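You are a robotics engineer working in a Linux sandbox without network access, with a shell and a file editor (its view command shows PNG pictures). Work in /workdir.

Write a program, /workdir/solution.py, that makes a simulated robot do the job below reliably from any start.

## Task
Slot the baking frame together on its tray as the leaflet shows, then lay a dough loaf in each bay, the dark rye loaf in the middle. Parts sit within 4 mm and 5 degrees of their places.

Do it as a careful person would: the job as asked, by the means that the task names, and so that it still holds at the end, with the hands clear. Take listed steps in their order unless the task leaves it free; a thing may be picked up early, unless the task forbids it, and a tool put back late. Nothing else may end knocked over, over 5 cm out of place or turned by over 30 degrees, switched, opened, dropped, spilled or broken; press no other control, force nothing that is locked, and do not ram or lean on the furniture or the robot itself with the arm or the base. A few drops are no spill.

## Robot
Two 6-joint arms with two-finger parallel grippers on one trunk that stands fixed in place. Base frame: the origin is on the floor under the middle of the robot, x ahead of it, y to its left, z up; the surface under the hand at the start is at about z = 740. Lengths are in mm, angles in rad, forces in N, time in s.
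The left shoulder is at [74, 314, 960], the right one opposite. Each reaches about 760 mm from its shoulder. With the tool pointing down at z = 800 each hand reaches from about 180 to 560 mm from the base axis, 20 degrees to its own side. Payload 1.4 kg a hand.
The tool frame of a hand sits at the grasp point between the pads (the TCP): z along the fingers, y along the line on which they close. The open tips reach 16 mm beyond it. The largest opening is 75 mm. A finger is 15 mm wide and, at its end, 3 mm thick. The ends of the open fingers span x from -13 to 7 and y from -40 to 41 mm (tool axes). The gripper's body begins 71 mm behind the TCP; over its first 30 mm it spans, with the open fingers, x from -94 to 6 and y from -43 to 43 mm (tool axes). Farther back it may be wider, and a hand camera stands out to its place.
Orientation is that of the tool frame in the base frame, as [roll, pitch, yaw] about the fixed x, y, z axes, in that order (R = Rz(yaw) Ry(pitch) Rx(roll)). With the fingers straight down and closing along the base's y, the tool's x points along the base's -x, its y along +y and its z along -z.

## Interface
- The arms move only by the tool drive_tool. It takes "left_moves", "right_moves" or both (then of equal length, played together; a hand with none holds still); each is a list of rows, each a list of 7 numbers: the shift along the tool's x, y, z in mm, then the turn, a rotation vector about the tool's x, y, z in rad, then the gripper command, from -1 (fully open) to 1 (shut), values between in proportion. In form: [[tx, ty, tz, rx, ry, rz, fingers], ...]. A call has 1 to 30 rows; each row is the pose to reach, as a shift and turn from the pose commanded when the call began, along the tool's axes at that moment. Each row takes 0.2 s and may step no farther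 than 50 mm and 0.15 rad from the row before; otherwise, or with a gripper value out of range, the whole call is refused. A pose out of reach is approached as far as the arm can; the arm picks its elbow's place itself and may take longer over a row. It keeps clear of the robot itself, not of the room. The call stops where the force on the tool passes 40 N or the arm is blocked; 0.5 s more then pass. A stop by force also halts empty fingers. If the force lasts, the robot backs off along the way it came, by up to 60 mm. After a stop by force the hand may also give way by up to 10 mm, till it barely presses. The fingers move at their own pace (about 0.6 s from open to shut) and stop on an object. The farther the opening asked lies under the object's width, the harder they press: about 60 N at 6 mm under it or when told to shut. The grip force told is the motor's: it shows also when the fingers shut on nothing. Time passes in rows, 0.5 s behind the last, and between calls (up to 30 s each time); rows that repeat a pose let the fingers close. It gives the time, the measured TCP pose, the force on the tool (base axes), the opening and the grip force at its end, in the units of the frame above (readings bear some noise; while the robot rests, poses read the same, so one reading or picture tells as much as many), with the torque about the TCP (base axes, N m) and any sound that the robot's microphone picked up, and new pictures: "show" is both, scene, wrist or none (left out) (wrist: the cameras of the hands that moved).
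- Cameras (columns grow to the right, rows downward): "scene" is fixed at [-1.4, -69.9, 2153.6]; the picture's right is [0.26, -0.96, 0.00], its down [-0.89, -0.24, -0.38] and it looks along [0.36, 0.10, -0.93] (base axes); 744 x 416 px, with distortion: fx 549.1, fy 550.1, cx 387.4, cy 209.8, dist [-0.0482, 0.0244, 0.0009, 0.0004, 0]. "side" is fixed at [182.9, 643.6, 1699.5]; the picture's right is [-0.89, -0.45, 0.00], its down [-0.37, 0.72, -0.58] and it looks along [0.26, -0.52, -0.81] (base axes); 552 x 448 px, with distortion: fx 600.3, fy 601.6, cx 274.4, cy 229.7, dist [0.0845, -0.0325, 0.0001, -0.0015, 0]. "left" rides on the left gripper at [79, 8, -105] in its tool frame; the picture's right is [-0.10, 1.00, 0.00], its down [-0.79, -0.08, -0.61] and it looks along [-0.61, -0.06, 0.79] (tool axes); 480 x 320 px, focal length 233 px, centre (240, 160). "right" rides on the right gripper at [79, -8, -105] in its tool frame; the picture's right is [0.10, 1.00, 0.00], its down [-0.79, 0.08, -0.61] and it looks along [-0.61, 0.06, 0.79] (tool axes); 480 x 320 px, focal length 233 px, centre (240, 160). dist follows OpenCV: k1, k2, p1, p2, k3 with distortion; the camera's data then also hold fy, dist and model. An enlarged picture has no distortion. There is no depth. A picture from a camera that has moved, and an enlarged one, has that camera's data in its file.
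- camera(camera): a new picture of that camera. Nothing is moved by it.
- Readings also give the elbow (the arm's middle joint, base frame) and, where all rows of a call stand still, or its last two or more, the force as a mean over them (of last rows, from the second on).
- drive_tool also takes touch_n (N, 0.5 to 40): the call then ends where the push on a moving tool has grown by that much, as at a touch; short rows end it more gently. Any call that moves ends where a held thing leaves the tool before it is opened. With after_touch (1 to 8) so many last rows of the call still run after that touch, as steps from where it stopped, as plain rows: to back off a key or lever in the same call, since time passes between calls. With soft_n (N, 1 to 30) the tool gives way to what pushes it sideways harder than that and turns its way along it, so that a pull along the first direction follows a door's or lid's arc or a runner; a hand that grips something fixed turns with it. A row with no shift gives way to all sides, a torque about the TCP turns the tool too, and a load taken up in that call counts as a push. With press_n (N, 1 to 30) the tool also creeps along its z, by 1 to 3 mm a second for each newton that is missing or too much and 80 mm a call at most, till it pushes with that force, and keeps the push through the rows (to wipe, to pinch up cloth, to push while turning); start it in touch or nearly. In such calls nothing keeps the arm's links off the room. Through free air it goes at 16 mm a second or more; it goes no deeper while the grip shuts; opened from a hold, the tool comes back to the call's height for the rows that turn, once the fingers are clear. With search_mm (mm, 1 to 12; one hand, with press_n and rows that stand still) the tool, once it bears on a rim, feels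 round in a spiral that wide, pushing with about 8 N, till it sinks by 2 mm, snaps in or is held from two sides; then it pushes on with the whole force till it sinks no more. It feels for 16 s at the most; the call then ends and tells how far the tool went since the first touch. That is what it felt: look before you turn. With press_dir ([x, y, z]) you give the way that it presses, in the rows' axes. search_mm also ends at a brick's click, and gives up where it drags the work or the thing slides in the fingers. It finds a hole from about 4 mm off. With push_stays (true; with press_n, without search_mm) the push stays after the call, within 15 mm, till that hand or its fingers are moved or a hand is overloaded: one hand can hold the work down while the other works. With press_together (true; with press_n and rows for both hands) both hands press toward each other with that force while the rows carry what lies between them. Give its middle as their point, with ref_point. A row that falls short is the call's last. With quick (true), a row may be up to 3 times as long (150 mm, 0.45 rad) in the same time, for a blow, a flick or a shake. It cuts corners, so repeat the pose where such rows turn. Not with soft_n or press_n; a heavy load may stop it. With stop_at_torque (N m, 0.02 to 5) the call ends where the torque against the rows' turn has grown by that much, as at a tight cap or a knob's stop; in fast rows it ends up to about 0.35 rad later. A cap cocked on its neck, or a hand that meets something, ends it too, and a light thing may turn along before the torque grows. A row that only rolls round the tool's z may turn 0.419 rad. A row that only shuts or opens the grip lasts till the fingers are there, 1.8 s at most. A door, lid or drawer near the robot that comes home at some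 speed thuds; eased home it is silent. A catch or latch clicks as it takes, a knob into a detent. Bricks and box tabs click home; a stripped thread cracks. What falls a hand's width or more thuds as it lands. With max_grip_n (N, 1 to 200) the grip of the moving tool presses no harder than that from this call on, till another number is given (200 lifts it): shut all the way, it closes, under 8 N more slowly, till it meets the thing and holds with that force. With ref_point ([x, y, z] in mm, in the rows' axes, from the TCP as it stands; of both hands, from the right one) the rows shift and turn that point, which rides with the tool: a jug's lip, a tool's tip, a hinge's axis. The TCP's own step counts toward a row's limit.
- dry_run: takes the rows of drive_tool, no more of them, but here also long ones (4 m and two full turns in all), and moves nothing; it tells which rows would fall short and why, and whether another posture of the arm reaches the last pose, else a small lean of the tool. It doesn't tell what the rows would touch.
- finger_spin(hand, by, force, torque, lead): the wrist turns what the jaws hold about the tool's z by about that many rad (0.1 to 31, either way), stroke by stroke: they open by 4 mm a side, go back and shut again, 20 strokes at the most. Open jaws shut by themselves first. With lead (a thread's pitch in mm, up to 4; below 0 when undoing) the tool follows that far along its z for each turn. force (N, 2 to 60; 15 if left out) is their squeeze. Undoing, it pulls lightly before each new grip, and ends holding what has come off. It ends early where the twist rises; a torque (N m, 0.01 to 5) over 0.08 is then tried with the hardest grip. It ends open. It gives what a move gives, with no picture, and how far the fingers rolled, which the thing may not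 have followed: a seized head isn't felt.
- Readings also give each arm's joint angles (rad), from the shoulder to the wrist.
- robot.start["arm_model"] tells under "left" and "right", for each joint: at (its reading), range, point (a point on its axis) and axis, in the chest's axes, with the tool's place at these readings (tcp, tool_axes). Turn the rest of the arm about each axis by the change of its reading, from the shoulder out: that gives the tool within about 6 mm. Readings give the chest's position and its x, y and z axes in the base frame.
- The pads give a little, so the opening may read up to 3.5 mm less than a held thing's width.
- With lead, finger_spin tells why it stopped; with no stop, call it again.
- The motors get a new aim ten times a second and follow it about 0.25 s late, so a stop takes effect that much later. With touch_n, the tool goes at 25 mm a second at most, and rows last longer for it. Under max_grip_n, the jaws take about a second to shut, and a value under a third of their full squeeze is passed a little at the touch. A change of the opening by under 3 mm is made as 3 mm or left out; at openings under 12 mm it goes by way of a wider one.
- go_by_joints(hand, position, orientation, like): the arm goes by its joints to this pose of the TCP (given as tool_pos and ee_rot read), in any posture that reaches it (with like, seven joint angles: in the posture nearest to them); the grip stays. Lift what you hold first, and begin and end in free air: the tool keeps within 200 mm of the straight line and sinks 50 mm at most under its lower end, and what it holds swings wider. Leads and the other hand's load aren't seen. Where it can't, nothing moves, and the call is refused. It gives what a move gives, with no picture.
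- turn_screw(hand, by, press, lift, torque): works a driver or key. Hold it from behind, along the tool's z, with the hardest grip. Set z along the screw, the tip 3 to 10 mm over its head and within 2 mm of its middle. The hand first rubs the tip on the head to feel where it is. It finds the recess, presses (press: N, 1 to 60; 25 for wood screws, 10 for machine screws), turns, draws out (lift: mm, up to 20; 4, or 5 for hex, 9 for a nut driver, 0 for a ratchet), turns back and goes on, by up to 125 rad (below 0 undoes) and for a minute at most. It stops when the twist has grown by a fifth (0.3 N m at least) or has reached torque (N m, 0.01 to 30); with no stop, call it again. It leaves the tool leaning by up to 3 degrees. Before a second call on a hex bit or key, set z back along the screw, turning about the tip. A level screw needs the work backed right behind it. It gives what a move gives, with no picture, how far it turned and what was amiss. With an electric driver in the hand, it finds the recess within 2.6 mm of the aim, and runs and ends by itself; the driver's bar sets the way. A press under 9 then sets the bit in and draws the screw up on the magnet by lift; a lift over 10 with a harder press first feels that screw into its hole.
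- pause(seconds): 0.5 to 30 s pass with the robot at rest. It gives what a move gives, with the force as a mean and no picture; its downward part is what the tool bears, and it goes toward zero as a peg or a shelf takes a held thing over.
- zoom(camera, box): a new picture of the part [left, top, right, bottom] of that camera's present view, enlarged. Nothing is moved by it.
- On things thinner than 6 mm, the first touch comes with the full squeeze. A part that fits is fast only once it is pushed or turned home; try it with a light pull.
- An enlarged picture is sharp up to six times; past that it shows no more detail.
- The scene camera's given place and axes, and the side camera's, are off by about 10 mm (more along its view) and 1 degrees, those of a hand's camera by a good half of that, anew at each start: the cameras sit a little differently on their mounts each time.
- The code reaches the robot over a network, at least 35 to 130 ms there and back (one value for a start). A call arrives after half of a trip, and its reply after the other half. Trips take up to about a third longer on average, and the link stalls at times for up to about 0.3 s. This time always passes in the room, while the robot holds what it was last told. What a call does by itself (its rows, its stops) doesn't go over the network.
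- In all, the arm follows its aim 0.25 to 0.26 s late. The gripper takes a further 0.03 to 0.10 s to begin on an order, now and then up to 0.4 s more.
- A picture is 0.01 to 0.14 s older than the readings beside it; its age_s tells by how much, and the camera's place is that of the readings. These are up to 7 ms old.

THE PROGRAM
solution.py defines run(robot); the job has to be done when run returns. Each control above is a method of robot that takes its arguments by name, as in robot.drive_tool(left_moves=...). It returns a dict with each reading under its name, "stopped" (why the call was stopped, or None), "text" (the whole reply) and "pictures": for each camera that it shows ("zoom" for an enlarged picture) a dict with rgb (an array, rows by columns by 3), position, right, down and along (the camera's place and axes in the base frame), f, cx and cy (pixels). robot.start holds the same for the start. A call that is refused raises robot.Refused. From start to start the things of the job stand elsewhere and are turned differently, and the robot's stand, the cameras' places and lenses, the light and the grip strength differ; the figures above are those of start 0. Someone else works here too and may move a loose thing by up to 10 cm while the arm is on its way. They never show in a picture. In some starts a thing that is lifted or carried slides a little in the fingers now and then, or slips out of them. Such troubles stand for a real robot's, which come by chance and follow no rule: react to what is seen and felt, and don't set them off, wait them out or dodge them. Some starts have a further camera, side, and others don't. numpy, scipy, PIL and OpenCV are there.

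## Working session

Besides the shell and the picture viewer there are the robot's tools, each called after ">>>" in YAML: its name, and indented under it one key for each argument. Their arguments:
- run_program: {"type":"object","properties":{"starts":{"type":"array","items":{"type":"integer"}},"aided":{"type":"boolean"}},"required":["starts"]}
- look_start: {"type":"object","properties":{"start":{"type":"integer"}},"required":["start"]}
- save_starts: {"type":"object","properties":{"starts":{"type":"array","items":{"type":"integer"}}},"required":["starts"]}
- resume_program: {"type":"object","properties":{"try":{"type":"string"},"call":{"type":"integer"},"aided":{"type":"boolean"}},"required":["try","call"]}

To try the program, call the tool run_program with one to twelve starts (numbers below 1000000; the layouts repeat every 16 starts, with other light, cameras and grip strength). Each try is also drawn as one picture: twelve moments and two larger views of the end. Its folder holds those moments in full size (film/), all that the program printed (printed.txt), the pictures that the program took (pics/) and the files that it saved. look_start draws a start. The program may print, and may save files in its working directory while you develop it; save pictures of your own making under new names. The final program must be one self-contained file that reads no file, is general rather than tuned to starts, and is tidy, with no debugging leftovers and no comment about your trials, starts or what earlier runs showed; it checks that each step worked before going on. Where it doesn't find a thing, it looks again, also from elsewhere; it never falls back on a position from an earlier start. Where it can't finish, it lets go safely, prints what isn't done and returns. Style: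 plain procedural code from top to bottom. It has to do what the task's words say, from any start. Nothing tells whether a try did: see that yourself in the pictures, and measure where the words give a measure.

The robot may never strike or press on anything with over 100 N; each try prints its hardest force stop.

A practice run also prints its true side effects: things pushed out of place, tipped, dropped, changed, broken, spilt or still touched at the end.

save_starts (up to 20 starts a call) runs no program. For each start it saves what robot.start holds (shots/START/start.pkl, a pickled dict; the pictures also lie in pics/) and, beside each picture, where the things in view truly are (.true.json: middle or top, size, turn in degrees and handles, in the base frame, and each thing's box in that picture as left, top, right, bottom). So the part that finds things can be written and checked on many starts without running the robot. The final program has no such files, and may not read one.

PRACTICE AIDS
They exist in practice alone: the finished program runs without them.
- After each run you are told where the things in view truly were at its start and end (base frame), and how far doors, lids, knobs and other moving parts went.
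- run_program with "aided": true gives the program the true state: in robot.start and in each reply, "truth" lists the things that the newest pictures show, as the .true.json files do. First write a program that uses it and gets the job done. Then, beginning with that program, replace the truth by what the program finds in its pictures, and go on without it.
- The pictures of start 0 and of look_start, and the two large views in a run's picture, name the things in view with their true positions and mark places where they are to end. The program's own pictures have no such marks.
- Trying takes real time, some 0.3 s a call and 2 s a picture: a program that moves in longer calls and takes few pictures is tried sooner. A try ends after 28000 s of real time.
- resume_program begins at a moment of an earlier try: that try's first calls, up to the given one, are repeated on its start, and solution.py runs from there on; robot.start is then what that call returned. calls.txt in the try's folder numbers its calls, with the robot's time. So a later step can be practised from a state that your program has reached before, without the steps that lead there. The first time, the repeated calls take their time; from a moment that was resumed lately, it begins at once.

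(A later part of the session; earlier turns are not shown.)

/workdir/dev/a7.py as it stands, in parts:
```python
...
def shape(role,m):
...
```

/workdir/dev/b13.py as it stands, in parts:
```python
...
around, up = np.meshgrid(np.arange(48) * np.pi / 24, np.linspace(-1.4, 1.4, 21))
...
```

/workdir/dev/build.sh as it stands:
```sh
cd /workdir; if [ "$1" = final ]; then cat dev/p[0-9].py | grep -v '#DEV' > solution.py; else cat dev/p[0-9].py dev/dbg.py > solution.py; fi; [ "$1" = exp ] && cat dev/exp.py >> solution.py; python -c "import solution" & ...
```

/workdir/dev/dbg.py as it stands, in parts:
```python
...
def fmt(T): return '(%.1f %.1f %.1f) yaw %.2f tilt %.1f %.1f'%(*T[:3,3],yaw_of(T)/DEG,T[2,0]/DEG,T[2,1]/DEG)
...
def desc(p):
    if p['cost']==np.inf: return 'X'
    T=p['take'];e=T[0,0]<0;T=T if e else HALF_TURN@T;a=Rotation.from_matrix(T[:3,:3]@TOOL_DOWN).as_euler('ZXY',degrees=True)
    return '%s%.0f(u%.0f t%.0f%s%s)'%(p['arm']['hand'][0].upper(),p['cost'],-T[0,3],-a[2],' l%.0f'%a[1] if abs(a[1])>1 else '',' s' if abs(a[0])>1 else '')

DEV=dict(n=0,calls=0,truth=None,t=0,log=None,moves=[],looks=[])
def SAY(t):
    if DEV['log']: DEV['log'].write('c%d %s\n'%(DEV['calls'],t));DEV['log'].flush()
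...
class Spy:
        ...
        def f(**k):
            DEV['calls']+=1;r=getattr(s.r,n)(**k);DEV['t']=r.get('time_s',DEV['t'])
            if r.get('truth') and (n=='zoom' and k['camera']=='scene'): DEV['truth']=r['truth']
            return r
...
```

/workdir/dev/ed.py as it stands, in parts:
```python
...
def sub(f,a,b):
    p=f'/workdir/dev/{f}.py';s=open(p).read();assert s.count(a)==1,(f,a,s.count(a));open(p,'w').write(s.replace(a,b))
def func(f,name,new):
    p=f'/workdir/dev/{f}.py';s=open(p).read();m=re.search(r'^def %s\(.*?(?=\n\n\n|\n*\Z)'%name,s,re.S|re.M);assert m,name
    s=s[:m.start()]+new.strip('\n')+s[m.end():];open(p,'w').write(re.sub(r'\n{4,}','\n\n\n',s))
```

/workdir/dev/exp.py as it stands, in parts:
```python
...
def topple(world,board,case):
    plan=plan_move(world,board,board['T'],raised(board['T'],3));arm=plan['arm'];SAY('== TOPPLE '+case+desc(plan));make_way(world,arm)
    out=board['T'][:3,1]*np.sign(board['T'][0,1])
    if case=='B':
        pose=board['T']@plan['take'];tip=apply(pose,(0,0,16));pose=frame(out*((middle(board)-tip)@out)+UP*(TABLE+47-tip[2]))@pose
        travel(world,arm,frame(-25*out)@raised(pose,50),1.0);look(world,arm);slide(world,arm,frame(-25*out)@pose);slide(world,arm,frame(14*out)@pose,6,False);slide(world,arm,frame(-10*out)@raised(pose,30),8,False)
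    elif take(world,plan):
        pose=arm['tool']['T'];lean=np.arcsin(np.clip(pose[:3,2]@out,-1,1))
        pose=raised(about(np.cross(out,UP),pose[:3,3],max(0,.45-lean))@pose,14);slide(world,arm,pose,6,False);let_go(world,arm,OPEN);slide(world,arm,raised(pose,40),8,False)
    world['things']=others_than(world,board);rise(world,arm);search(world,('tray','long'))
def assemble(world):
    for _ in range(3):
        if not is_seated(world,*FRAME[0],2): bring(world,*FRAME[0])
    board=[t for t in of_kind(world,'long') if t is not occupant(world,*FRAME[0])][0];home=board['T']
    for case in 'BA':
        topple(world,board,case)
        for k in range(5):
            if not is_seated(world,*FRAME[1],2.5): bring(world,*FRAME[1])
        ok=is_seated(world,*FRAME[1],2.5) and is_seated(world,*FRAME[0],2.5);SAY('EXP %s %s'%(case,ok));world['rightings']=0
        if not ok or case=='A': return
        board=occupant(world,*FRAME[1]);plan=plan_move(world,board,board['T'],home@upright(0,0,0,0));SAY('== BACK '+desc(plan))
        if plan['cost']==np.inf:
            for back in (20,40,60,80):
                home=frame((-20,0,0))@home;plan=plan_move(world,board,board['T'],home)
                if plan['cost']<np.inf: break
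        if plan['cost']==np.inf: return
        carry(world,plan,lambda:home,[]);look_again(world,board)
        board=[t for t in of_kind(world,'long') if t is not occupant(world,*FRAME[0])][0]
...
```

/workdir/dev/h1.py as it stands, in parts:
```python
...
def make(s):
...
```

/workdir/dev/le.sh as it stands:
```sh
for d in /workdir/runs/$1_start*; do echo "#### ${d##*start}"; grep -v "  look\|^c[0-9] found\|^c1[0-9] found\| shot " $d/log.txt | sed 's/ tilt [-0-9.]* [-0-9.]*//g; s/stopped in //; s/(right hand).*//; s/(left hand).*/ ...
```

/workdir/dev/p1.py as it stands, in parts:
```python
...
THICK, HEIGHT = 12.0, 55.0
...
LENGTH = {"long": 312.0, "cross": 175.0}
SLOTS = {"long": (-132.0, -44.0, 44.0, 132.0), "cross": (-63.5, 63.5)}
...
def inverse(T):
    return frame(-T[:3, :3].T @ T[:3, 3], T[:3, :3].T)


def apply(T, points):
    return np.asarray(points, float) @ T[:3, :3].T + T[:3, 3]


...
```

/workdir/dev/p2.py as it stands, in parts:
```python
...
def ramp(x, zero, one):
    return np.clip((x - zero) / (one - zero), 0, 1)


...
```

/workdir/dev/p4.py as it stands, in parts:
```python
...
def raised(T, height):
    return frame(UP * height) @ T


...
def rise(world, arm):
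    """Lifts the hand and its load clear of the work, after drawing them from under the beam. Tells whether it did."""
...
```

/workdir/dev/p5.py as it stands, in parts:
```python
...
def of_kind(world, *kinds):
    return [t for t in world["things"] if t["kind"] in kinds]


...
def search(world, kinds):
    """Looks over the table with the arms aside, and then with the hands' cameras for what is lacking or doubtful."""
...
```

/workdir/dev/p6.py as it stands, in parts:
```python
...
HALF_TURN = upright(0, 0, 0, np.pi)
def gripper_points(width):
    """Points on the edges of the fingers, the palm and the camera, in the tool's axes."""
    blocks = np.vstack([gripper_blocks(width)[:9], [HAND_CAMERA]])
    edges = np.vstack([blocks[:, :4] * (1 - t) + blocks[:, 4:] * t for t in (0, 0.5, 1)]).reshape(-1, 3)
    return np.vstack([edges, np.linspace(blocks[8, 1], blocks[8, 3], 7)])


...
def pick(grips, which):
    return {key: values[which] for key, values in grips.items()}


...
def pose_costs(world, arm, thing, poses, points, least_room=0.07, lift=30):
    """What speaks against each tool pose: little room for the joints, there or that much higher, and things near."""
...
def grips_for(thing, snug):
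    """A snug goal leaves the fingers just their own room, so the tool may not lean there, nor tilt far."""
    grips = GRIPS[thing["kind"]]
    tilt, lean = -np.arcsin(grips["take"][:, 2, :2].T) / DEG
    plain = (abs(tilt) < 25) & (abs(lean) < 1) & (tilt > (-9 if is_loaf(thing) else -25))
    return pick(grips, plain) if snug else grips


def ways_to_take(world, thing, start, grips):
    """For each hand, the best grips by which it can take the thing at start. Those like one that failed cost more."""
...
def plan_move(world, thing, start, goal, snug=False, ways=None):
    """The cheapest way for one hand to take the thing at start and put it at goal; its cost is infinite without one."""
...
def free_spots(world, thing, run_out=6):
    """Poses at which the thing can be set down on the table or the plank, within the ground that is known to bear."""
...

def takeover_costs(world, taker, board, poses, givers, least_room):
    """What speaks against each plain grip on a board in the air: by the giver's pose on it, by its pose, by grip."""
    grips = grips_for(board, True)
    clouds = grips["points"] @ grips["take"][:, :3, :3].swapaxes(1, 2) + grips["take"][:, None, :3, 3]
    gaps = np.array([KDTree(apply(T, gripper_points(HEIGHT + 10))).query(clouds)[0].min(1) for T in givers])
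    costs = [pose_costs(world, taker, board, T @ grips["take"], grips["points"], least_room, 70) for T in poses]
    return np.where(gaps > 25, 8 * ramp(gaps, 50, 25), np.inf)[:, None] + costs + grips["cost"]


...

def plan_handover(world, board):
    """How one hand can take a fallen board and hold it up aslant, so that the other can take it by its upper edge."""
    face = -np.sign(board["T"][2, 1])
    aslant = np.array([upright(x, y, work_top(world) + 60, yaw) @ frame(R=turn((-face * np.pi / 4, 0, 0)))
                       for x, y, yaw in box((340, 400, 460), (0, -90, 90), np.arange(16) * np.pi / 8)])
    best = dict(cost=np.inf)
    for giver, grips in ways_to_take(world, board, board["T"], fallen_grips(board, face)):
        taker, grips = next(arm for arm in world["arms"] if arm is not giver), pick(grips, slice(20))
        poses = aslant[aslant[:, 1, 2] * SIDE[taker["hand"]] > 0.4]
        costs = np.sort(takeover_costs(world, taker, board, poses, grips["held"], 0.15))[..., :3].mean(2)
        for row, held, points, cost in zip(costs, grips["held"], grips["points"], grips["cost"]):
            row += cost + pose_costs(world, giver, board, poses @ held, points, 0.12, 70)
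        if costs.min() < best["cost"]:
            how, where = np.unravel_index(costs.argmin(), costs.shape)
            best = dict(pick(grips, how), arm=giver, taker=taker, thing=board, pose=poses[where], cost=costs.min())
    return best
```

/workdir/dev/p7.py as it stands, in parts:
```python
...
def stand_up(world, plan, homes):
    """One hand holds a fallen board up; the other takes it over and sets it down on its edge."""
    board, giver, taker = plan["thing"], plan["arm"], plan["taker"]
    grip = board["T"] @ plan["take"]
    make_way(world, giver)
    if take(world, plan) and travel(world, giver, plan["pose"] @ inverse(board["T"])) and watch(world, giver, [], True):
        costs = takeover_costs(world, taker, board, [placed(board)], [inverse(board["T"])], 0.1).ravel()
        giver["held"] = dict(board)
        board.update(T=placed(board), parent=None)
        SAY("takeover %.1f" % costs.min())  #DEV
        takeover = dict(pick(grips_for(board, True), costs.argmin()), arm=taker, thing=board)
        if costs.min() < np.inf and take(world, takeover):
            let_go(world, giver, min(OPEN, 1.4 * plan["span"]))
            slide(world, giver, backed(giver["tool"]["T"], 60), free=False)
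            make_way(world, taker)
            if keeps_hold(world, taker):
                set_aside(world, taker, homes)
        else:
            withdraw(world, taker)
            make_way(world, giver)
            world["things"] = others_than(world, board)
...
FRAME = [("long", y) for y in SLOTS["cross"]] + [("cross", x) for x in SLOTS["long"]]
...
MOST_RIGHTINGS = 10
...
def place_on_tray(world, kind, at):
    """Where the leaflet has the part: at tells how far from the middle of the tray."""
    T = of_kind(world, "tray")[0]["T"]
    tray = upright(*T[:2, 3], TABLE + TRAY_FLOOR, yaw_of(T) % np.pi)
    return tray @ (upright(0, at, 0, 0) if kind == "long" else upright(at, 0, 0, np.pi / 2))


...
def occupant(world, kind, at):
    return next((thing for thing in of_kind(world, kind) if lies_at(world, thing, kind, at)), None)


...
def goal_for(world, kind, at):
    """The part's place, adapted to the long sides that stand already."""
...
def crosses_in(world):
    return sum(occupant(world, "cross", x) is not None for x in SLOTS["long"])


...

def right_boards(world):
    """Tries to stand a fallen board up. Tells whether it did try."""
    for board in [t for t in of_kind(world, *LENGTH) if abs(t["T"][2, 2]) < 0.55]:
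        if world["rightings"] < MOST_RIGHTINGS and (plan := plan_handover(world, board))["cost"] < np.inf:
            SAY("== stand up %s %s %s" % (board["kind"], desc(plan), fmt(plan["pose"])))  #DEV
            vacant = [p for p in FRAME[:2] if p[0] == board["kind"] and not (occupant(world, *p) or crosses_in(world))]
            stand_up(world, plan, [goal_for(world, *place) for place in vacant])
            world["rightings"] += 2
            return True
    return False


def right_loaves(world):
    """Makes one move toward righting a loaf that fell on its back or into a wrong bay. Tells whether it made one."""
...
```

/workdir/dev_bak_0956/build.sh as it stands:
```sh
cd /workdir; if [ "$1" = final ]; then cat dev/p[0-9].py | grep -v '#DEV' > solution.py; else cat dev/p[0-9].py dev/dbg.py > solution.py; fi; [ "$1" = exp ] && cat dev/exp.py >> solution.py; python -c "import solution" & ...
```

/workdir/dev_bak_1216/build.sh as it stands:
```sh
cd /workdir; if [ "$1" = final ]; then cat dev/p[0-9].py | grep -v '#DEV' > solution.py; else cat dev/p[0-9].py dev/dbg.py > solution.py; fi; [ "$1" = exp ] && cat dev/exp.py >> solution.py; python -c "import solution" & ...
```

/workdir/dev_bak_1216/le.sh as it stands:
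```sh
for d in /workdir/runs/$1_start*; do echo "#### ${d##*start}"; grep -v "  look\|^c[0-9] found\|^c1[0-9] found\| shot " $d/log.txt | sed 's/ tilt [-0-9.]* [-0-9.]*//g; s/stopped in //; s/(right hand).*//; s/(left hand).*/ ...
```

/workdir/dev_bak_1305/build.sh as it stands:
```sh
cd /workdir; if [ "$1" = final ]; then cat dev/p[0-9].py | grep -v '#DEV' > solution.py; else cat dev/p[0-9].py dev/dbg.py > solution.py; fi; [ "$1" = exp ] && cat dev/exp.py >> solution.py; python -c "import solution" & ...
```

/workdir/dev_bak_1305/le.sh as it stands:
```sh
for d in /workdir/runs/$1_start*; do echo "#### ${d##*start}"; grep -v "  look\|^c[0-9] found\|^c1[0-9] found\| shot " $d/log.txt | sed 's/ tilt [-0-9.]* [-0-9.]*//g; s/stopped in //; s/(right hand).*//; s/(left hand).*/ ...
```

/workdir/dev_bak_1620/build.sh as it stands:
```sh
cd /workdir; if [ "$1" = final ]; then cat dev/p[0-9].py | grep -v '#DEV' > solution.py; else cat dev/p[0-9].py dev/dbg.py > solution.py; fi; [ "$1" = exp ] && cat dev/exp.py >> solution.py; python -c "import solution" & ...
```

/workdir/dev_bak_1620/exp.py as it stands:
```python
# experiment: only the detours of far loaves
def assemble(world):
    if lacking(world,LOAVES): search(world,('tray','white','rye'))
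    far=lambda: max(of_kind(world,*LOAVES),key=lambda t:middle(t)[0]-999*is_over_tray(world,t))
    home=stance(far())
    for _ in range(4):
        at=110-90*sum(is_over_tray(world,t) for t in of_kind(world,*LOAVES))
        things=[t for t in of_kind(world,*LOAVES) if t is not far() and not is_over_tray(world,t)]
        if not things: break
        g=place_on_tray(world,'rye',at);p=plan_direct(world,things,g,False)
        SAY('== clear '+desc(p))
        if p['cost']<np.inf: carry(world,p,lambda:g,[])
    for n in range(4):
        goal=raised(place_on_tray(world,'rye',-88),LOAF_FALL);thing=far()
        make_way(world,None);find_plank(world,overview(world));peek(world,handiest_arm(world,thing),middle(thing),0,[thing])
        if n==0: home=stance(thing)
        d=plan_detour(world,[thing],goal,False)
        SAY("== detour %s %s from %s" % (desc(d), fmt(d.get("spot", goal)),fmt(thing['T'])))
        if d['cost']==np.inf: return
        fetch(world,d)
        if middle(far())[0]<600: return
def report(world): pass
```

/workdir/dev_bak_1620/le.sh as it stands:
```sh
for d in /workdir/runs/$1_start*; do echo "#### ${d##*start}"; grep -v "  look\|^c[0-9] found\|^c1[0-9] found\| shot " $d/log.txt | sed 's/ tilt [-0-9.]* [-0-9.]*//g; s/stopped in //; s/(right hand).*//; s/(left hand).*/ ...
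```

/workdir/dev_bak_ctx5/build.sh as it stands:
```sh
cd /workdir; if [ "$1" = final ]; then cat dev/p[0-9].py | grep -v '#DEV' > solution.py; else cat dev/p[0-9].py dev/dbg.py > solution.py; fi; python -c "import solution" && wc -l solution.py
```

```bash
cd /workdir; python - <<'E'
s=open('dev/exp.py').read()
s=s.replace("plan=plan_move(world,board,board['T'],raised(board['T'],3));arm=plan['arm'];","arm,g=min(ways_to_take(world,board,board['T'],grips_for(board,False)),key=lambda w:w[1]['cost'][0]);plan=dict(pick(g,0),arm=arm,thing=board,end=np.eye(4));")
s=s.replace("for back in (20,40,60,80):","for back in range(8):")
s=s.replace("SAY('== TOPPLE '+case+desc(plan))","SAY('== TOPPLE '+case+desc(plan)+fmt(board['T']))")
s=s.replace("rise(world,arm);search(world,('tray','long'))","rise(world,arm);search(world,('tray','long'));SAY('now '+' '.join(fmt(t['T']) for t in of_kind(world,'long')))")
open('dev/exp.py','w').write(s);open('dev/exp_topple.py','w').write(s)
E
sh dev/build.sh exp; sh dev/le.sh 065
```

```text
2507 solution.py
#### 1011
== 34 long -63.5 R1(u-0 t-16);gm 1.4;in hand [1.4 0.2 1.9 | 0.0 -0.8 0.3] w11.6 f54.1;z767 miss 1.0 [0.1 -0.5 1.8 | -0.4 -0.2 0.1];z748 miss 1.4 [-0.4 0.6 0.9 | -0.1 -0.1 -0.1];z747 miss 1.4 [-1.2 -0.2 0.5 | -0.4 0.1 -0.1];z748 miss 0.7 [-0.3 0.1 0.5 | -0.4 0.1 -0.0];left at [-0.5 0.3 0.0 | 0.0 -0.0
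#### 1014
== 35 long -63.5 R5(u-20 t-16 l12);gm 1.5;in hand [-1.5 0.1 2.6 | -0.4 -1.4 0.1] w11.7 f53.0;z766 miss 2.3 [1.1 1.6 0.3 | -0.0 -0.2 -0.1];z746 miss 2.3 [0.1 -1.6 -1.4 | -0.4 0.2 0.2];z746 miss 1.1 [-0.9 -0.2 -1.3 | -0.0 0.2 0.0];left at [-0.3 -0.6 0.0 | -0.0 0.0 0.1];
#### 143
== 36 long -63.5 R4(u-0 t16 l-12);gm 1.3;in hand [-0.8 -0.4 2.6 | 0.0 1.2 0.3] w11.8 f50.8;z767 miss 0.9 [-0.3 -0.2 1.5 | 0.0 -0.1 0.1];z747 miss 2.0 [1.0 1.3 0.4 | 0.6 -0.3 0.1];z747 miss 1.4 [0.6 1.0 0.3 | 0.5 -0.2 0.1];z747 miss 1.1 [0.3 0.8 0.4 | 0.5 -0.2 0.0];left at [-0.0 0.3 0.0 | -0.0 -0.0 -
```

>>> run_program:
  starts: [143,1014,1011]
  aided: true

```text
start 143: the program ran to its end; ended at 723 s after 352 calls; force stops 0; side effects: none; picture: runs/066_start143/film.png
truly, at the start (base frame, mm): frame baking tray middle [430.0, -109.0, 748.0], turned 73.0 degrees; long frame side middle [597.0, -112.0, 767.0], turned -90.0 degrees; long frame side middle [649.0, -72.0, 767.0], turned -94.0 degrees; frame cross board middle [508.0, 132.0, 767.0], turned 3.0 degrees; frame cross board middle [495.0, 188.0, 767.0], turned -9.0 degrees; frame cross board middle [511.0, 250.0, 767.0], turned -7.0 degrees; frame cross board middle [512.0, 322.0, 767.0], turned 7.0 degrees; rye dough loaf middle [314.0, -384.0, 759.0], turned -92.0 degrees; white dough loaf middle [577.0, -395.0, 771.0], turned 114.0 degrees; white dough loaf middle [691.0, -371.0, 759.0], turned 166.0 degrees; floured loaf board middle [508.0, -417.0, 746.0], turned -82.0 degrees
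truly, at the end (base frame, mm): frame baking tray middle [430.0, -109.0, 748.0], turned 73.0 degrees; long frame side middle [498.0, -129.0, 757.0], turned -105.0 degrees; long frame side middle [489.0, -106.0, 772.0], turned 3.0 degrees; frame cross board middle [508.0, 132.0, 767.0], turned 3.0 degrees; frame cross board middle [495.0, 188.0, 767.0], turned -9.0 degrees; frame cross board middle [511.0, 250.0, 767.0], turned -7.0 degrees; frame cross board middle [512.0, 322.0, 767.0], turned 7.0 degrees; rye dough loaf middle [314.0, -384.0, 759.0], turned -92.0 degrees; white dough loaf middle [577.0, -395.0, 771.0], turned 114.0 degrees; white dough loaf middle [691.0, -371.0, 759.0], turned 166.0 degrees; floured loaf board middle [508.0, -417.0, 746.0], turned -82.0 degrees
solution.py:2277: UserWarning: Gimbal lock detected. Setting third angle to zero since it is not possible to uniquely determine all angles.
  if right_boards(world) or (kind in LOAVES and right_loaves(world)):
Not in place: the long side -64 mm from the tray's middle; the long side +64 mm from the tray's middle; the cross board -132 mm from the tray's middle; the cross board -44 mm from the tray's middle; the cross board +44 mm from the tray's middle; the cross board +132 mm from the tray's middle; the white loaf +88 mm from the tray's middle; the rye loaf +0 mm from the tray's middle; the white loaf -88 mm from the tray's middle.
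calls 352 real 744

start 1014: the program ran to its end; ended at 975 s after 442 calls; force stops 0; side effects: none; picture: runs/066_start1014/film.png
truly, at the start (base frame, mm): frame baking tray middle [464.0, -71.0, 748.0], turned -90.0 degrees; long frame side middle [609.0, -122.0, 767.0], turned -92.0 degrees; long frame side middle [647.0, -77.0, 767.0], turned -91.0 degrees; frame cross board middle [428.0, 139.0, 767.0], turned 1.0 degrees; frame cross board middle [537.0, 195.0, 767.0], turned 1.0 degrees; frame cross board middle [544.0, 252.0, 767.0], turned 5.0 degrees; frame cross board middle [533.0, 313.0, 767.0], turned 13.0 degrees; rye dough loaf middle [354.0, -498.0, 771.0], turned 105.0 degrees; white dough loaf middle [469.0, -428.0, 771.0], turned -77.0 degrees; white dough loaf middle [635.0, -387.0, 759.0], turned -76.0 degrees; floured loaf board middle [469.0, -428.0, 746.0], turned -72.0 degrees
truly, at the end (base frame, mm): frame baking tray middle [464.0, -71.0, 748.0], turned -90.0 degrees; long frame side middle [595.0, -148.0, 759.0], turned 25.0 degrees; long frame side middle [307.0, -201.0, 753.0], turned 62.0 degrees; frame cross board middle [428.0, 139.0, 767.0], turned 1.0 degrees; frame cross board middle [537.0, 195.0, 767.0], turned 1.0 degrees; frame cross board middle [544.0, 252.0, 767.0], turned 5.0 degrees; frame cross board middle [533.0, 313.0, 767.0], turned 13.0 degrees; rye dough loaf middle [354.0, -498.0, 771.0], turned 105.0 degrees; white dough loaf middle [469.0, -428.0, 771.0], turned -77.0 degrees; white dough loaf middle [635.0, -387.0, 759.0], turned -76.0 degrees; floured loaf board middle [469.0, -428.0, 746.0], turned -72.0 degrees
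solution.py:2277: UserWarning: Gimbal lock detected. Setting third angle to zero since it is not possible to uniquely determine all angles.
  if right_boards(world) or (kind in LOAVES and right_loaves(world)):
Not in place: the long side -64 mm from the tray's middle; the long side +64 mm from the tray's middle; the cross board -132 mm from the tray's middle; the cross board -44 mm from the tray's middle; the cross board +44 mm from the tray's middle; the cross board +132 mm from the tray's middle; the white loaf +88 mm from the tray's middle; the rye loaf +0 mm from the tray's middle; the white loaf -88 mm from the tray's middle.
calls 442 real 1027

start 1011: the program ran to its end; ended at 945 s after 428 calls; force stops 0; side effects: none; picture: runs/066_start1011/film.png
truly, at the start (base frame, mm): frame baking tray middle [378.0, -137.0, 748.0], turned -82.0 degrees; long frame side middle [543.0, -104.0, 767.0], turned -87.0 degrees; long frame side middle [610.0, -64.0, 767.0], turned -82.0 degrees; frame cross board middle [481.0, 87.0, 767.0], turned 6.0 degrees; frame cross board middle [409.0, 145.0, 767.0], turned 4.0 degrees; frame cross board middle [413.0, 195.0, 767.0], turned 5.0 degrees; frame cross board middle [522.0, 265.0, 767.0], turned -22.0 degrees; rye dough loaf middle [297.0, -505.0, 767.0], turned 124.0 degrees; white dough loaf middle [416.0, -407.0, 771.0], turned 71.0 degrees; white dough loaf middle [594.0, -387.0, 768.0], turned -34.0 degrees; floured loaf board middle [446.0, -435.0, 746.0], turned -84.0 degrees
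truly, at the end (base frame, mm): frame baking tray middle [385.0, -185.0, 748.0], turned -79.0 degrees; long frame side middle [502.0, -123.0, 754.0], turned -81.0 degrees; long frame side middle [453.0, -180.0, 770.0], turned 33.0 degrees; frame cross board middle [481.0, 87.0, 767.0], turned 6.0 degrees; frame cross board middle [409.0, 145.0, 767.0], turned 4.0 degrees; frame cross board middle [413.0, 195.0, 767.0], turned 5.0 degrees; frame cross board middle [522.0, 265.0, 767.0], turned -22.0 degrees; rye dough loaf middle [294.0, -511.0, 765.0], turned 115.0 degrees; white dough loaf middle [416.0, -412.0, 771.0], turned 73.0 degrees; white dough loaf middle [595.0, -387.0, 768.0], turned -34.0 degrees; floured loaf board middle [448.0, -438.0, 746.0], turned -83.0 degrees
solution.py:2277: UserWarning: Gimbal lock detected. Setting third angle to zero since it is not possible to uniquely determine all angles.
  if right_boards(world) or (kind in LOAVES and right_loaves(world)):
Not in place: the long side -64 mm from the tray's middle; the long side +64 mm from the tray's middle; the cross board -132 mm from the tray's middle; the cross board -44 mm from the tray's middle; the cross board +44 mm from the tray's middle; the cross board +132 mm from the tray's middle; the white loaf +88 mm from the tray's middle; the rye loaf +0 mm from the tray's middle; the white loaf -88 mm from the tray's middle.
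calls 428 real 1014
```

```bash
cd /workdir; sh dev/le.sh 066 . 420; ls runs/066_start143 | grep '^s'
```

```text
#### 1011
== 34 long -63.5 R1(u-0 t-16);gm 1.8;in hand [1.7 0.2 2.9 | 0.0 -0.7 0.1] w11.6 f53.7;z766 miss 0.9 [-0.1 0.5 0.7 | -0.1 -0.0 0.0];z747 miss 2.5 [-0.6 2.1 -0.1 | 0.2 0.0 -0.1];z747 miss 0.7 [0.3 -0.4 0.4 | -0.3 -0.2 0.0];left at [-0.2 -0.1 0.0 | 0.0 -0.0 0.3]
== 80 TOPPLE BR6(u-0 t-0 l24)(610.2 -69.7 740.0) y96.9;found long 0.9 0.9 (609.4 -66.4 745.2) y91.9;examined long 791/807 (609.4 -66.0 745.8) y92.0;now (439.5 -132.8 744.0) y97.7 (609.4 -66.0 745.8) y92.0
== 101 stand up long R8(u147 t127 s) (340.0 0.0 859.0) y157.5;gm 0.6;took span 18 True w16.7;takeover 0.2;gm 1.0;set aside inf (313.7 -149.4 744.0) y97.5;SEARCH;examined long 764/798 (302.7 -196.9 769.5) y158.7
== 159 stand up long R1(u-68 t-0 l90 s) (340.0 -90.0 876.1) y-157.5;gm 0.8;took span 55 True w54.4;stray long 236/588 -> 266/590 [-0.1 0.1 0.1 | -0.0 0.2 -0.2];takeover 0.0;gm 1.5;set aside inf (314.0 -149.5 744.0) y97.5;SEARCH;lost long 0.4 110/365;found long 0.7 0.8 (439.6 -134.0 748.4) y97.2;examined long 695/725 (347.9 -189.9 767.1) y-155.2;examined long 730/750 (437.9 -133.6 749.2) y97.3
== 230 stand up long R1(u-68 t-0 l90 s) (340.0 -90.0 859.0) y-157.5;gm 0.8;took span 55 True w54.4;takeover 0.0;gm 1.2;set aside inf (439.8 -132.4 744.0) y97.3;SEARCH;examined long 666/710 (450.0 -164.5 772.7) y-149.2
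== 287 stand up long R3(u-68 t8 l84) (340.0 -90.0 859.0) y-157.5;gm 0.7;took span 55 True w54.7;stray long 143/550 -> 145/550 [-0.0 0.0 0.0 | 0.0 0.0 -0.0];takeover 0.2;gm 11.5;SEARCH;lost tray 0.4 66/164;lost long 0.1 88/528;found tray 0.5 0.9 (382.1 -190.1 740.0) y100.5;found long 0.9 0.9 (347.5 -201.6 742.8) y115.9;found long 0.8 0.9 (464.0 -129.3 752.3) y95.8;examined rye 150/184 (295.4 -514.3 745.9) y114.3;hover
== 369 stand up long R1(u-68 t-0 l90 s) (340.0 -90.0 859.0) y22.5;gm 1.0;took span 55 True w54.4;takeover 0.0;gm 1.3;set aside inf (444.6 -178.4 744.0) y100.5;SEARCH;lost long 0.5 211/427;found long 0.7 0.9 (456.5 -208.5 805.8) y31.7;examined long 664/716 (466.2 -207.9 771.0) y32.6;EXP B False;FINAL l(inf inf inf) l(inf inf inf) c(inf inf inf) c(inf inf inf) c(inf inf inf) c(inf inf inf) w(inf inf inf) r(inf inf inf)
#### 1014
== 35 long -63.5 R5(u-20 t-16 l12);gm 1.5;in hand [-0.2 0.0 0.3 | -0.3 0.2 0.0] w11.7 f53.4;z766 miss 2.4 [1.5 0.4 0.8 | -0.5 -0.1 0.3];z746 miss 1.7 [-1.4 -0.4 -1.2 | -0.3 0.1 -0.1];z746 miss 1.5 [-1.0 -0.5 -1.1 | -0.3 0.1 -0.1];z747 miss 0.7 [0.0 -0.3 -0.3 | -0.3 -0.2 -0.1];left at [0.6 -0.5 0.0 | -0.0 0.0 -0.0]
== 83 TOPPLE BR8(u-0 t-8 l30)(650.2 -97.6 740.0) y87.8;found long 0.9 0.9 (644.6 -105.1 746.5) y96.8;examined long 707/722 (645.1 -104.0 745.2) y96.8;now (530.2 -89.3 744.0) y89.0 (645.1 -104.0 745.2) y96.8
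== 104 stand up long R10(u147 t135 s) (340.0 0.0 859.0) y180.0;gm 0.6;took span 18 True w16.8;takeover 0.0;gm 1.3;set aside inf (403.1 -87.5 744.0) y89.1;SEARCH;lost long 0.4 122/285;found long 0.7 0.8 (528.9 -77.1 745.1) y89.4;examined long 582/602 (420.7 -141.0 768.9) y-173.0;examined long 702/745 (525.5 -90.4 749.1) y89.1
== 173 stand up long R1(u-68 t-0 l90 s) (340.0 -90.0 859.0) y-157.5;gm 1.7;took span 55 True w54.6;takeover 0.0;gm 1.1;set aside inf (530.1 -89.8 744.0) y89.0;SEARCH;lost long 0.2 112/475;found long 0.7 0.9 (590.7 -167.3 749.9) y22.6;examined long 553/643 (540.1 -103.2 766.9) y89.1;examined long 693/710 (585.0 -172.0 771.4) y22.8
== 243 stand up long R7(u147 t119 s) (340.0 0.0 865.3) y157.5;gm 0.6;took span 18 True w17.2;takeover 0.2;gm 1.7;set aside 7.4 (403.0 -87.8 744.0) y89.0;in hand [1.9 0.1 -2.5 | 0.0 0.1 -0.2] w11.7 f53.2;SEARCH;lost long 0.0 0/438;found long 0.8 0.9 (331.7 -232.7 750.8) y61.0;examined long 474/503 (332.6 -233.1 757.9) y61.4;examined long 515/542 (398.0 -87.3 772.8) y86.2
== 320 stand up long R4(u72 t-0 l90 s) (340.0 0.0 915.0) y22.5;gm 1.2;took span 55 True w54.2;stray long 57/290 -> 55/308 [13.8 -0.0 -1.0 | 0.0 1.4 0.0];takeover 0.6;SEARCH;lost long 0.2 52/267;found long 0.8 0.9 (423.3 -88.2 746.3) y95.8;found long 0.8 0.9 (329.0 -228.3 750.7) y60.8;examined long 675/721 (422.3 -89.3 750.9) y95.7;examined long 488/529 (329.9 -228.7 757.5) y61.2
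== 380 stand up long R1(u-68 t-0 l90 s) (340.0 -90.0 859.0) y-157.5;gm 1.4;took span 55 True w54.2;takeover 0.0;gm 1.8;set aside inf (530.2 -89.9 744.0) y89.0;SEARCH;examined long 666/702 (607.3 -192.9 758.8) y-156.0;EXP B False;FINAL l(inf inf inf) l(inf inf inf) c(inf inf inf) c(inf inf inf) c(inf inf inf) c(inf inf inf) w(inf inf inf) r(inf inf inf) w(inf inf inf);
#### 143
== 36 long -63.5 R4(u-0 t16 l-12);gm 1.9;in hand [3.0 -0.3 0.8 | -0.0 -0.5 0.4] w11.8 f50.9;z766 miss 0.8 [-0.2 -0.1 0.2 | 0.2 -0.1 -0.1];z748 miss 1.0 [0.3 -0.5 0.7 | -0.1 -0.3 -0.1];left at [0.0 -1.0 0.0 | -0.0 0.0 -0.2]
== 68 TOPPLE BR6(u-20 t-16 l18)(656.6 -85.3 740.0) y85.3;found long 0.8 0.9 (658.3 -84.9 746.0) y85.3;examined long 699/712 (658.7 -85.8 744.8) y85.4;now (497.3 -138.8 744.0) y71.5 (658.7 -85.8 744.8) y85.4
== 91 stand up long R8(u147 t127 s) (340.0 0.0 859.0) y157.5;gm 1.2;took span 18 True w16.7;takeover 0.0;gm 1.3;set aside inf (376.4 -98.7 744.0) y71.7;SEARCH;lost long 0.4 134/355;found long 0.7 0.9 (494.5 -146.1 746.3) y71.1;examined long 831/867 (366.6 -133.4 763.8) y156.1;examined long 730/738 (493.4 -137.8 749.2) y71.8
== 162 stand up long R1(u-70 t-0 l90) (340.0 -90.0 859.0) y-157.5;gm 1.0;took span 55 True w54.3;takeover 0.0;gm 1.7;set aside inf (496.5 -138.1 744.0) y71.9;SEARCH;examined long 637/675 (504.4 -160.6 771.4) y-148.9;examined long 609/651 (478.2 -132.1 751.9) y74.4
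== 233 stand up long R3(u-68 t-172 l84 s) (340.0 -90.0 859.0) y-157.5;gm 1.6;took span 55 True w55.1;takeover 0.0;gm 1.7;set aside inf (496.5 -138.1 744.0) y71.8;SEARCH;examined long 641/701 (503.0 -154.9 771.0) y-155.9
== 290 stand up long R2(u-70 t-0 l-90) (340.0 -90.0 859.0) y157.5;gm 17.4;took span 55 False w68.0;SEARCH;examined long 682/724 (510.4 -153.2 771.7) y-159.0
== 320 stand up long L4(u-72 t-0 l-90 s) (340.0 90.0 859.0) y0.0;gm 16.3;took span 55 False w68.4;SEARCH;examined long 744/762 (497.0 -143.5 772.3) y-177.7;EXP B False;FINAL l(inf inf inf) l(inf inf inf) c(inf inf inf) c(inf inf inf) c(inf inf inf) c(inf inf inf) w(inf inf inf) r(inf inf inf) w(inf inf inf);
s103.jpg
s123.jpg
s175.jpg
s195.jpg
s245.jpg
s263.jpg
s302.jpg
s333.jpg
solution.py
```

```bash
cd /workdir; cat dev/h1.py; cat /tmp/h3.py; cat dev/ed.py; cat dev/lib.py | head -60
```

```text
import sys,pickle,glob,json,time;sys.path.insert(0,'/workdir')
from solution import *
KIND={'frame baking tray':'tray','long frame side':'long','frame cross board':'cross','rye dough loaf':'rye','white dough loaf':'white','floured loaf board':'plank'}
def make(s):
    st=pickle.load(open('/workdir/shots/%d/start.pkl'%s,'rb'))
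    tr=json.load(open(glob.glob('/workdir/shots/%d/pics/*scene.true.json'%s)[0]));tr=tr if isinstance(tr,list) else tr['things']
    w=dict(arms=[make_arm(st,h) for h in SIDE],things=[],planks=[],cameras=[],begun=True)
    for t in tr:
        k=KIND.get(t['name'])
        if not k: continue
        c=t.get('centre') or t.get('middle');n=node(upright(c[0],c[1],c[2]-SHAPES[k]['size'][2]/2,t['yaw']*DEG),None,kind=k,shape=SHAPES[k],level=True,overturned=False)
        w['planks' if k=='plank' else 'things'].append(n)
    w['ground']=Delaunay(surroundings(of_kind(w,'tray','long','cross')+w['planks'],20)[:,:2])
    return w
if __name__=='__main__':
  for s in map(int,sys.argv[1:]):
    w=make(s);near,far=sorted(of_kind(w,'long'),key=lambda t:t['T'][0,3]);T0=far['T']
    near['T']=max((place_on_tray(w,'long',y) for y in SLOTS['cross']),key=lambda T:T[0,3])
    out=[]
    for dx in (-30,0,30,60):
      for away in (0,1):
        T=T0 if T0[1,0]>0 else T0@HALF_TURN
        far['T']=frame((dx,0,6))@T@frame(R=turn(((1 if away else -1)*np.pi/2,0,0)))@frame(-UP*HEIGHT/2)
        t=time.time();p=plan_handover(w,far)
        out.append('%d%s:'%(middle(far)[0],'B' if far['T'][0,2]>0 else 'A')+('X' if p['cost']==np.inf else '%s%s%.0f'%(p['arm']['hand'][0],'T' if p['span']<20 else 'F',p['cost'])))
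    print(s,' '.join(out),'%.1fs'%(time.time()-t))
import sys;sys.path.insert(0,'/workdir/dev')
from h1 import *
import solution
for order in (max,min):
  print(order.__name__)
  for s in range(16):
    w=make(s);near,far=sorted(of_kind(w,'long'),key=lambda t:t['T'][0,3]);T0=far['T']
    near['T']=order((place_on_tray(w,'long',y) for y in SLOTS['cross']),key=lambda T:T[0,3])
    out=[]
    for away in (0,1):
      r=''
      for dx in range(-45,76,10):
        T=T0 if T0[1,0]>0 else T0@HALF_TURN
        far['T']=frame((dx,0,6))@T@frame(R=turn(((1 if away else -1)*np.pi/2,0,0)))@frame(-UP*HEIGHT/2)
        p=plan_handover(w,far)
        r+='.' if p['cost']==np.inf else 'F' if p['span']>20 else 'T' if p['cost']<15 else 't'
      out.append(r)
    print('%2d x%d'%(s,T0[0,3]),*out)
import re
def sub(f,a,b):
    p=f'/workdir/dev/{f}.py';s=open(p).read();assert s.count(a)==1,(f,a,s.count(a));open(p,'w').write(s.replace(a,b))
def func(f,name,new):
    p=f'/workdir/dev/{f}.py';s=open(p).read();m=re.search(r'^def %s\(.*?(?=\n\n\n|\n*\Z)'%name,s,re.S|re.M);assert m,name
    s=s[:m.start()]+new.strip('\n')+s[m.end():];open(p,'w').write(re.sub(r'\n{4,}','\n\n\n',s))
import glob
for _f in sorted(glob.glob('/workdir/dev/p[0-9].py'))+['/workdir/dev/dbg.py']: exec(compile(open(_f).read(),_f,'exec'))
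KIND={'frame baking tray':'tray','long frame side':'long','frame cross board':'cross','rye dough loaf':'rye','white dough loaf':'white','floured loaf board':'plank','baking frame leaflet':'leaflet'}
def rpose(r,h): return frame(r[h+'_tool_pos'],Rotation.from_euler('xyz',r[h+'_ee_rot']).as_matrix())
HANDS=tuple(SIDE)
import json,os
def loadpic(f):
    j=json.load(open(f[:-4]+'.json'));j['rgb']=cv2.imread(f)[:,:,::-1].copy();return j
def truth_of(s):
    d={}
    for f in glob.glob(f'/workdir/shots/{s%16}/pics/*.true.json'):
        for t in json.load(open(f))['things']: d[t['name'],tuple(t['centre'])]=t
    return list(d.values())
def tnode(t,cov=None):
    k=KIND[t['name']];c=t['centre']
    return node(upright(c[0],c[1],740 if k in('long','cross','tray') and c[2]<769 else c[2]-t['size'][2]/2,t['yaw']*DEG),spread((1,1,.05),(.05,.05,1)) if cov is None else cov,shape=SHAPES[k],kind=k)
def callpics(run):
    calls=[l.split() for l in open(run+'/calls.txt') if l[0].isdigit()]
    cs=[int(c[0]) for c in calls if c[3] in('camera','zoom')]
    fs_=sorted([f for f in glob.glob(run+'/pics/*.png') if not os.path.basename(f).startswith('000_')],key=lambda f:int(os.path.basename(f).split('_')[0]))
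    assert len(cs)==len(fs_),(len(cs),len(fs_))
    return dict(zip(cs,fs_))
def relook(run,c):
    """views and things of a logged look"""
    M,L=pickle.load(open(run+'/log.pkl','rb'));P=callpics(run);l=[l for l in L if l['c']==c][-1];n=len(l['cams']);views=[]
    for k,T in enumerate(l['cams']):
        f=P[[x for x in P if x<=c][k-n]];p=loadpic(f);name=f[:-4].split('_')[-1]
        if name=='zoom': name='scene' if T[2,3]>1950 else 'side'
        g=l['gains'][k] if 'gains' in l else colour_cast([loadpic(f'{run}/pics/000_{name}.png')]+([loadpic([x for x in P.values() if name in x][0])] if name in SIDE else []))
        views.append(make_view(p,node(T,spread(1,.2),gains=g),l['screens'][k] if 'screens' in l else ()))
    return views,[node(T,None,kind=k,shape=SHAPES[k]) for k,T,h in l['things']]
```

```bash
cd /workdir; python - <<'E'
import cv2,numpy as np
ims=[cv2.imread('runs/066_start143/s%d.jpg'%k) for k in (103,123)]+[cv2.imread('runs/066_start1014/'+f) for f in sorted(__import__('os').listdir('runs/066_start1014')) if f[0]=='s' and f.endswith('jpg')][:2]
W=max(i.shape[1] for i in ims)
cv2.imwrite('v/t.jpg',np.vstack([np.pad(i,((0,0),(0,W-i.shape[1]),(0,0))) for i in ims]))
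E
```

```text
(no output)
```

View /workdir/v/t.jpg

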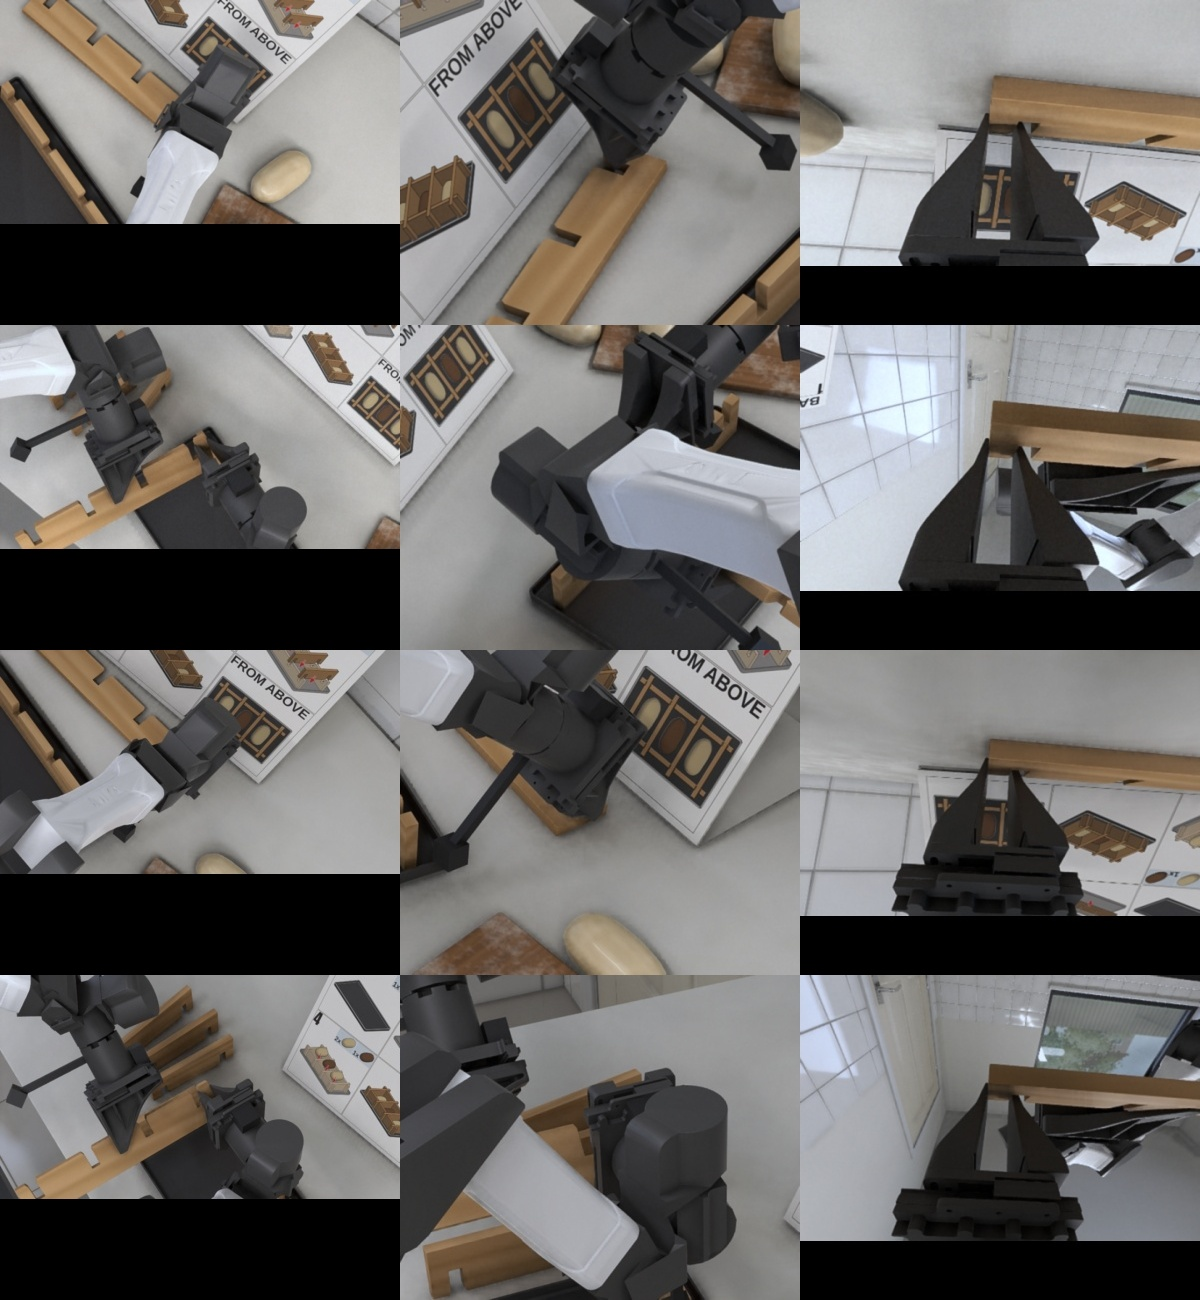

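```bash
cd /workdir; cat > /tmp/h4.py <<'E'
import sys;sys.path.insert(0,'/workdir/dev')
from h1 import *
for s in range(16):
    w=make(s);near,far=sorted(of_kind(w,'long'),key=lambda t:t['T'][0,3])
    places=sorted((place_on_tray(w,'long',y) for y in SLOTS['cross']),key=lambda T:T[0,3])
    g=grips_for(far,True);out=[]
    u=np.round(np.abs(g['held'][:,0,3]))
    for k in (0,1):
        near['T']=places[1-k]
        fr=free_spots(w,far)
        for arm in w['arms']:
            def rc(spots):
                if not len(spots): return np.full(len(u),np.inf)
                poses=np.array([sp@e for sp in spots for e in (np.eye(4),HALF_TURN)])[:,None]@g['held']
                return pose_costs(w,arm,far,poses.reshape(-1,4,4),gripper_points(30)).reshape(-1,len(u)).min(0)
            c=rc([places[k]]);c2=rc(fr[:30])
            out.append('%s%s['%('nf'[k],arm['hand'][0])+' '.join('%.0f'%min(9,c[u==x].min()) if c[u==x].min()<np.inf else '.' for x in (0,20,70,105))+'|%d %.0f]'%(len(fr),c2.min()))
    print('%2d'%s,'(%d %d)'%tuple(of_kind(w,'tray')[0]['T'][:2,3]),*out)
E
python /tmp/h4.py
```

```text
 0 (451 9) nl[0 0 0 0|16 inf] nr[0 0 0 0|16 inf] fl[1 0 0 0|16 inf] fr[2 0 0 0|16 inf]
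 1 (383 -108) nl[0 0 0 0|13 0] nr[0 0 0 0|13 0] fl[. 2 0 0|13 0] fr[0 0 0 0|13 0]
 2 (434 6) nl[0 0 0 0|14 3] nr[0 0 0 0|14 inf] fl[0 0 0 0|14 3] fr[1 0 0 0|14 inf]
 3 (378 -137) nl[0 0 0 0|19 0] nr[0 0 0 0|19 0] fl[. 2 0 0|19 0] fr[0 0 0 0|19 0]
 4 (310 -40) nl[0 0 0 0|20 0] nr[0 0 0 0|20 0] fl[0 0 0 0|20 0] fr[0 0 0 0|20 0]
 5 (415 -20) nl[0 0 0 0|26 1] nr[0 0 0 0|26 1] fl[0 0 0 0|26 1] fr[0 0 0 0|26 1]
 6 (464 -71) nl[0 0 0 0|13 inf] nr[0 0 0 0|13 inf] fl[. . . 2|13 inf] fr[0 0 0 0|13 inf]
 7 (373 -34) nl[0 0 0 0|10 0] nr[0 0 0 0|10 0] fl[0 0 0 0|10 0] fr[0 0 0 0|10 0]
 8 (410 50) nl[0 0 0 0|13 0] nr[0 0 0 0|13 0] fl[0 0 0 0|13 0] fr[1 0 0 0|13 0]
 9 (492 57) nl[0 0 0 0|9 inf] nr[0 0 0 0|9 inf] fl[. . . .|9 inf] fr[. . . 0|9 inf]
10 (369 -30) nl[0 0 0 0|10 0] nr[0 0 0 0|10 0] fl[0 0 0 0|10 0] fr[0 0 0 0|10 0]
11 (307 -78) nl[0 0 0 0|32 0] nr[0 0 0 0|32 0] fl[0 0 0 0|32 0] fr[0 0 0 0|32 0]
12 (478 -84) nl[0 0 0 0|14 inf] nr[0 0 0 0|14 inf] fl[. . . .|14 inf] fr[0 0 0 0|14 inf]
13 (314 -106) nl[0 0 0 0|38 0] nr[0 0 0 0|38 0] fl[0 0 0 0|38 0] fr[0 0 0 0|38 0]
14 (424 68) nl[0 0 0 0|36 0] nr[0 0 0 0|36 1] fl[0 0 0 0|36 0] fr[. 3 2 0|36 1]
15 (430 -109) nl[0 0 0 0|17 inf] nr[0 0 0 0|17 0] fl[. . . .|17 inf] fr[0 0 0 0|17 0]
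```

```bash
cd /workdir; python - <<'E'
exec(open('dev/ed.py').read())
func('p6','takeover_costs','''
def takeover_costs(world, taker, board, poses, givers, homes, least_room):
    """What speaks against each plain grip on a board in the air: by the giver's pose on it, by its pose, by grip.

    The grip also has to serve for setting the board down, on one of its homes or on a free spot.
    """
    grips = grips_for(board, True)
    clouds = grips["points"] @ grips["take"][:, :3, :3].swapaxes(1, 2) + grips["take"][:, None, :3, 3]
    gaps = np.array([KDTree(apply(T, gripper_points(HEIGHT + 10))).query(clouds)[0].min(1) for T in givers])
    costs = [pose_costs(world, taker, board, T @ grips["take"], grips["points"], least_room, 70) for T in poses]
    onward = [pose_costs(world, taker, board, spot @ end @ grips["held"], grips["points"], 0.12, 62)
              for spot in homes + free_spots(world, board)[:30] for end in (np.eye(4), HALF_TURN)]
    costs = np.array(costs) + grips["cost"] + np.min(onward + [np.full(len(clouds), 40)], 0)
    return np.where(gaps > 25, 8 * ramp(gaps, 50, 25), np.inf)[:, None] + costs
''')
sub('p6','def plan_handover(world, board):','def plan_handover(world, board, homes):')
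sub('p6','takeover_costs(world, taker, board, poses, grips["held"], 0.15)','takeover_costs(world, taker, board, poses, grips["held"], homes, 0.15)')
sub('p7','[inverse(board["T"])], 0.1).ravel()','[inverse(board["T"])], homes, 0.1).ravel()')
func('p7','right_boards','''
def right_boards(world):
    """Tries to stand a fallen board up. Tells whether it did try."""
    for board in [t for t in of_kind(world, *LENGTH) if abs(t["T"][2, 2]) < 0.55]:
        vacant = [p for p in FRAME[:2] if p[0] == board["kind"] and not (occupant(world, *p) or crosses_in(world))]
        homes = [goal_for(world, *place) for place in vacant]
        if world["rightings"] < MOST_RIGHTINGS and (plan := plan_handover(world, board, homes))["cost"] < np.inf:
            SAY("== stand up %s %s%.0f span %.0f %s" % (board["kind"], plan["arm"]["hand"], plan["cost"], plan["span"], fmt(plan["pose"])))  #DEV
            stand_up(world, plan, homes)
            world["rightings"] += 2
            return True
    return False
''')
sub('p7','''        takeover = dict(pick(grips_for(board, True), costs.argmin()), arm=taker, thing=board)
''','''        takeover = dict(pick(grips_for(board, True), costs.argmin()), arm=taker, thing=board)
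        SAY(desc(takeover))  #DEV
''')
E
sed -i 's/p=plan_handover(w,far)/p=plan_handover(w,far,[min((place_on_tray(w,"long",y) for y in SLOTS["cross"]),key=lambda T:T[0,3])])/' dev/h1.py
sh dev/build.sh; python dev/h1.py 0 2 3 6 9 12 14 15
```

```text
2477 solution.py
0 621A:lT8 621B:lT9 651A:lT10 651B:X 681A:X 681B:lT16 711A:X 711B:lT13 1.1s
2 634A:lT8 635B:rT9 664A:rT10 665B:rT17 694A:rT19 695B:lT12 724A:lT15 725B:X 0.0s
3 580A:lF8 580B:rT8 610A:rT8 610B:rT9 640A:rT9 640B:rT9 670A:rT10 670B:rT10 1.1s
6 617A:rT8 617B:rT8 647A:rT8 647B:rT15 677A:rT20 677B:rT19 707A:rT16 707B:rT12 1.0s
9 674A:lT9 674B:lT15 704A:lT16 704B:lT19 734A:lT23 734B:X 764A:X 764B:X 0.0s
12 660A:lT10 660B:rT12 690A:rT13 690B:rT12 720A:rT13 720B:X 750A:X 750B:X 0.0s
14 641A:rT9 641B:lT8 671A:lT9 671B:lT8 701A:lT10 701B:lT9 731A:lT12 731B:lT14 1.0s
15 619A:lT8 618B:rT8 649A:rT8 648B:rT8 679A:rT9 678B:rT9 709A:rT10 708B:rT11 0.9s
```

```bash
cd /workdir; sh dev/build.sh exp
```

```text
2515 solution.py
```

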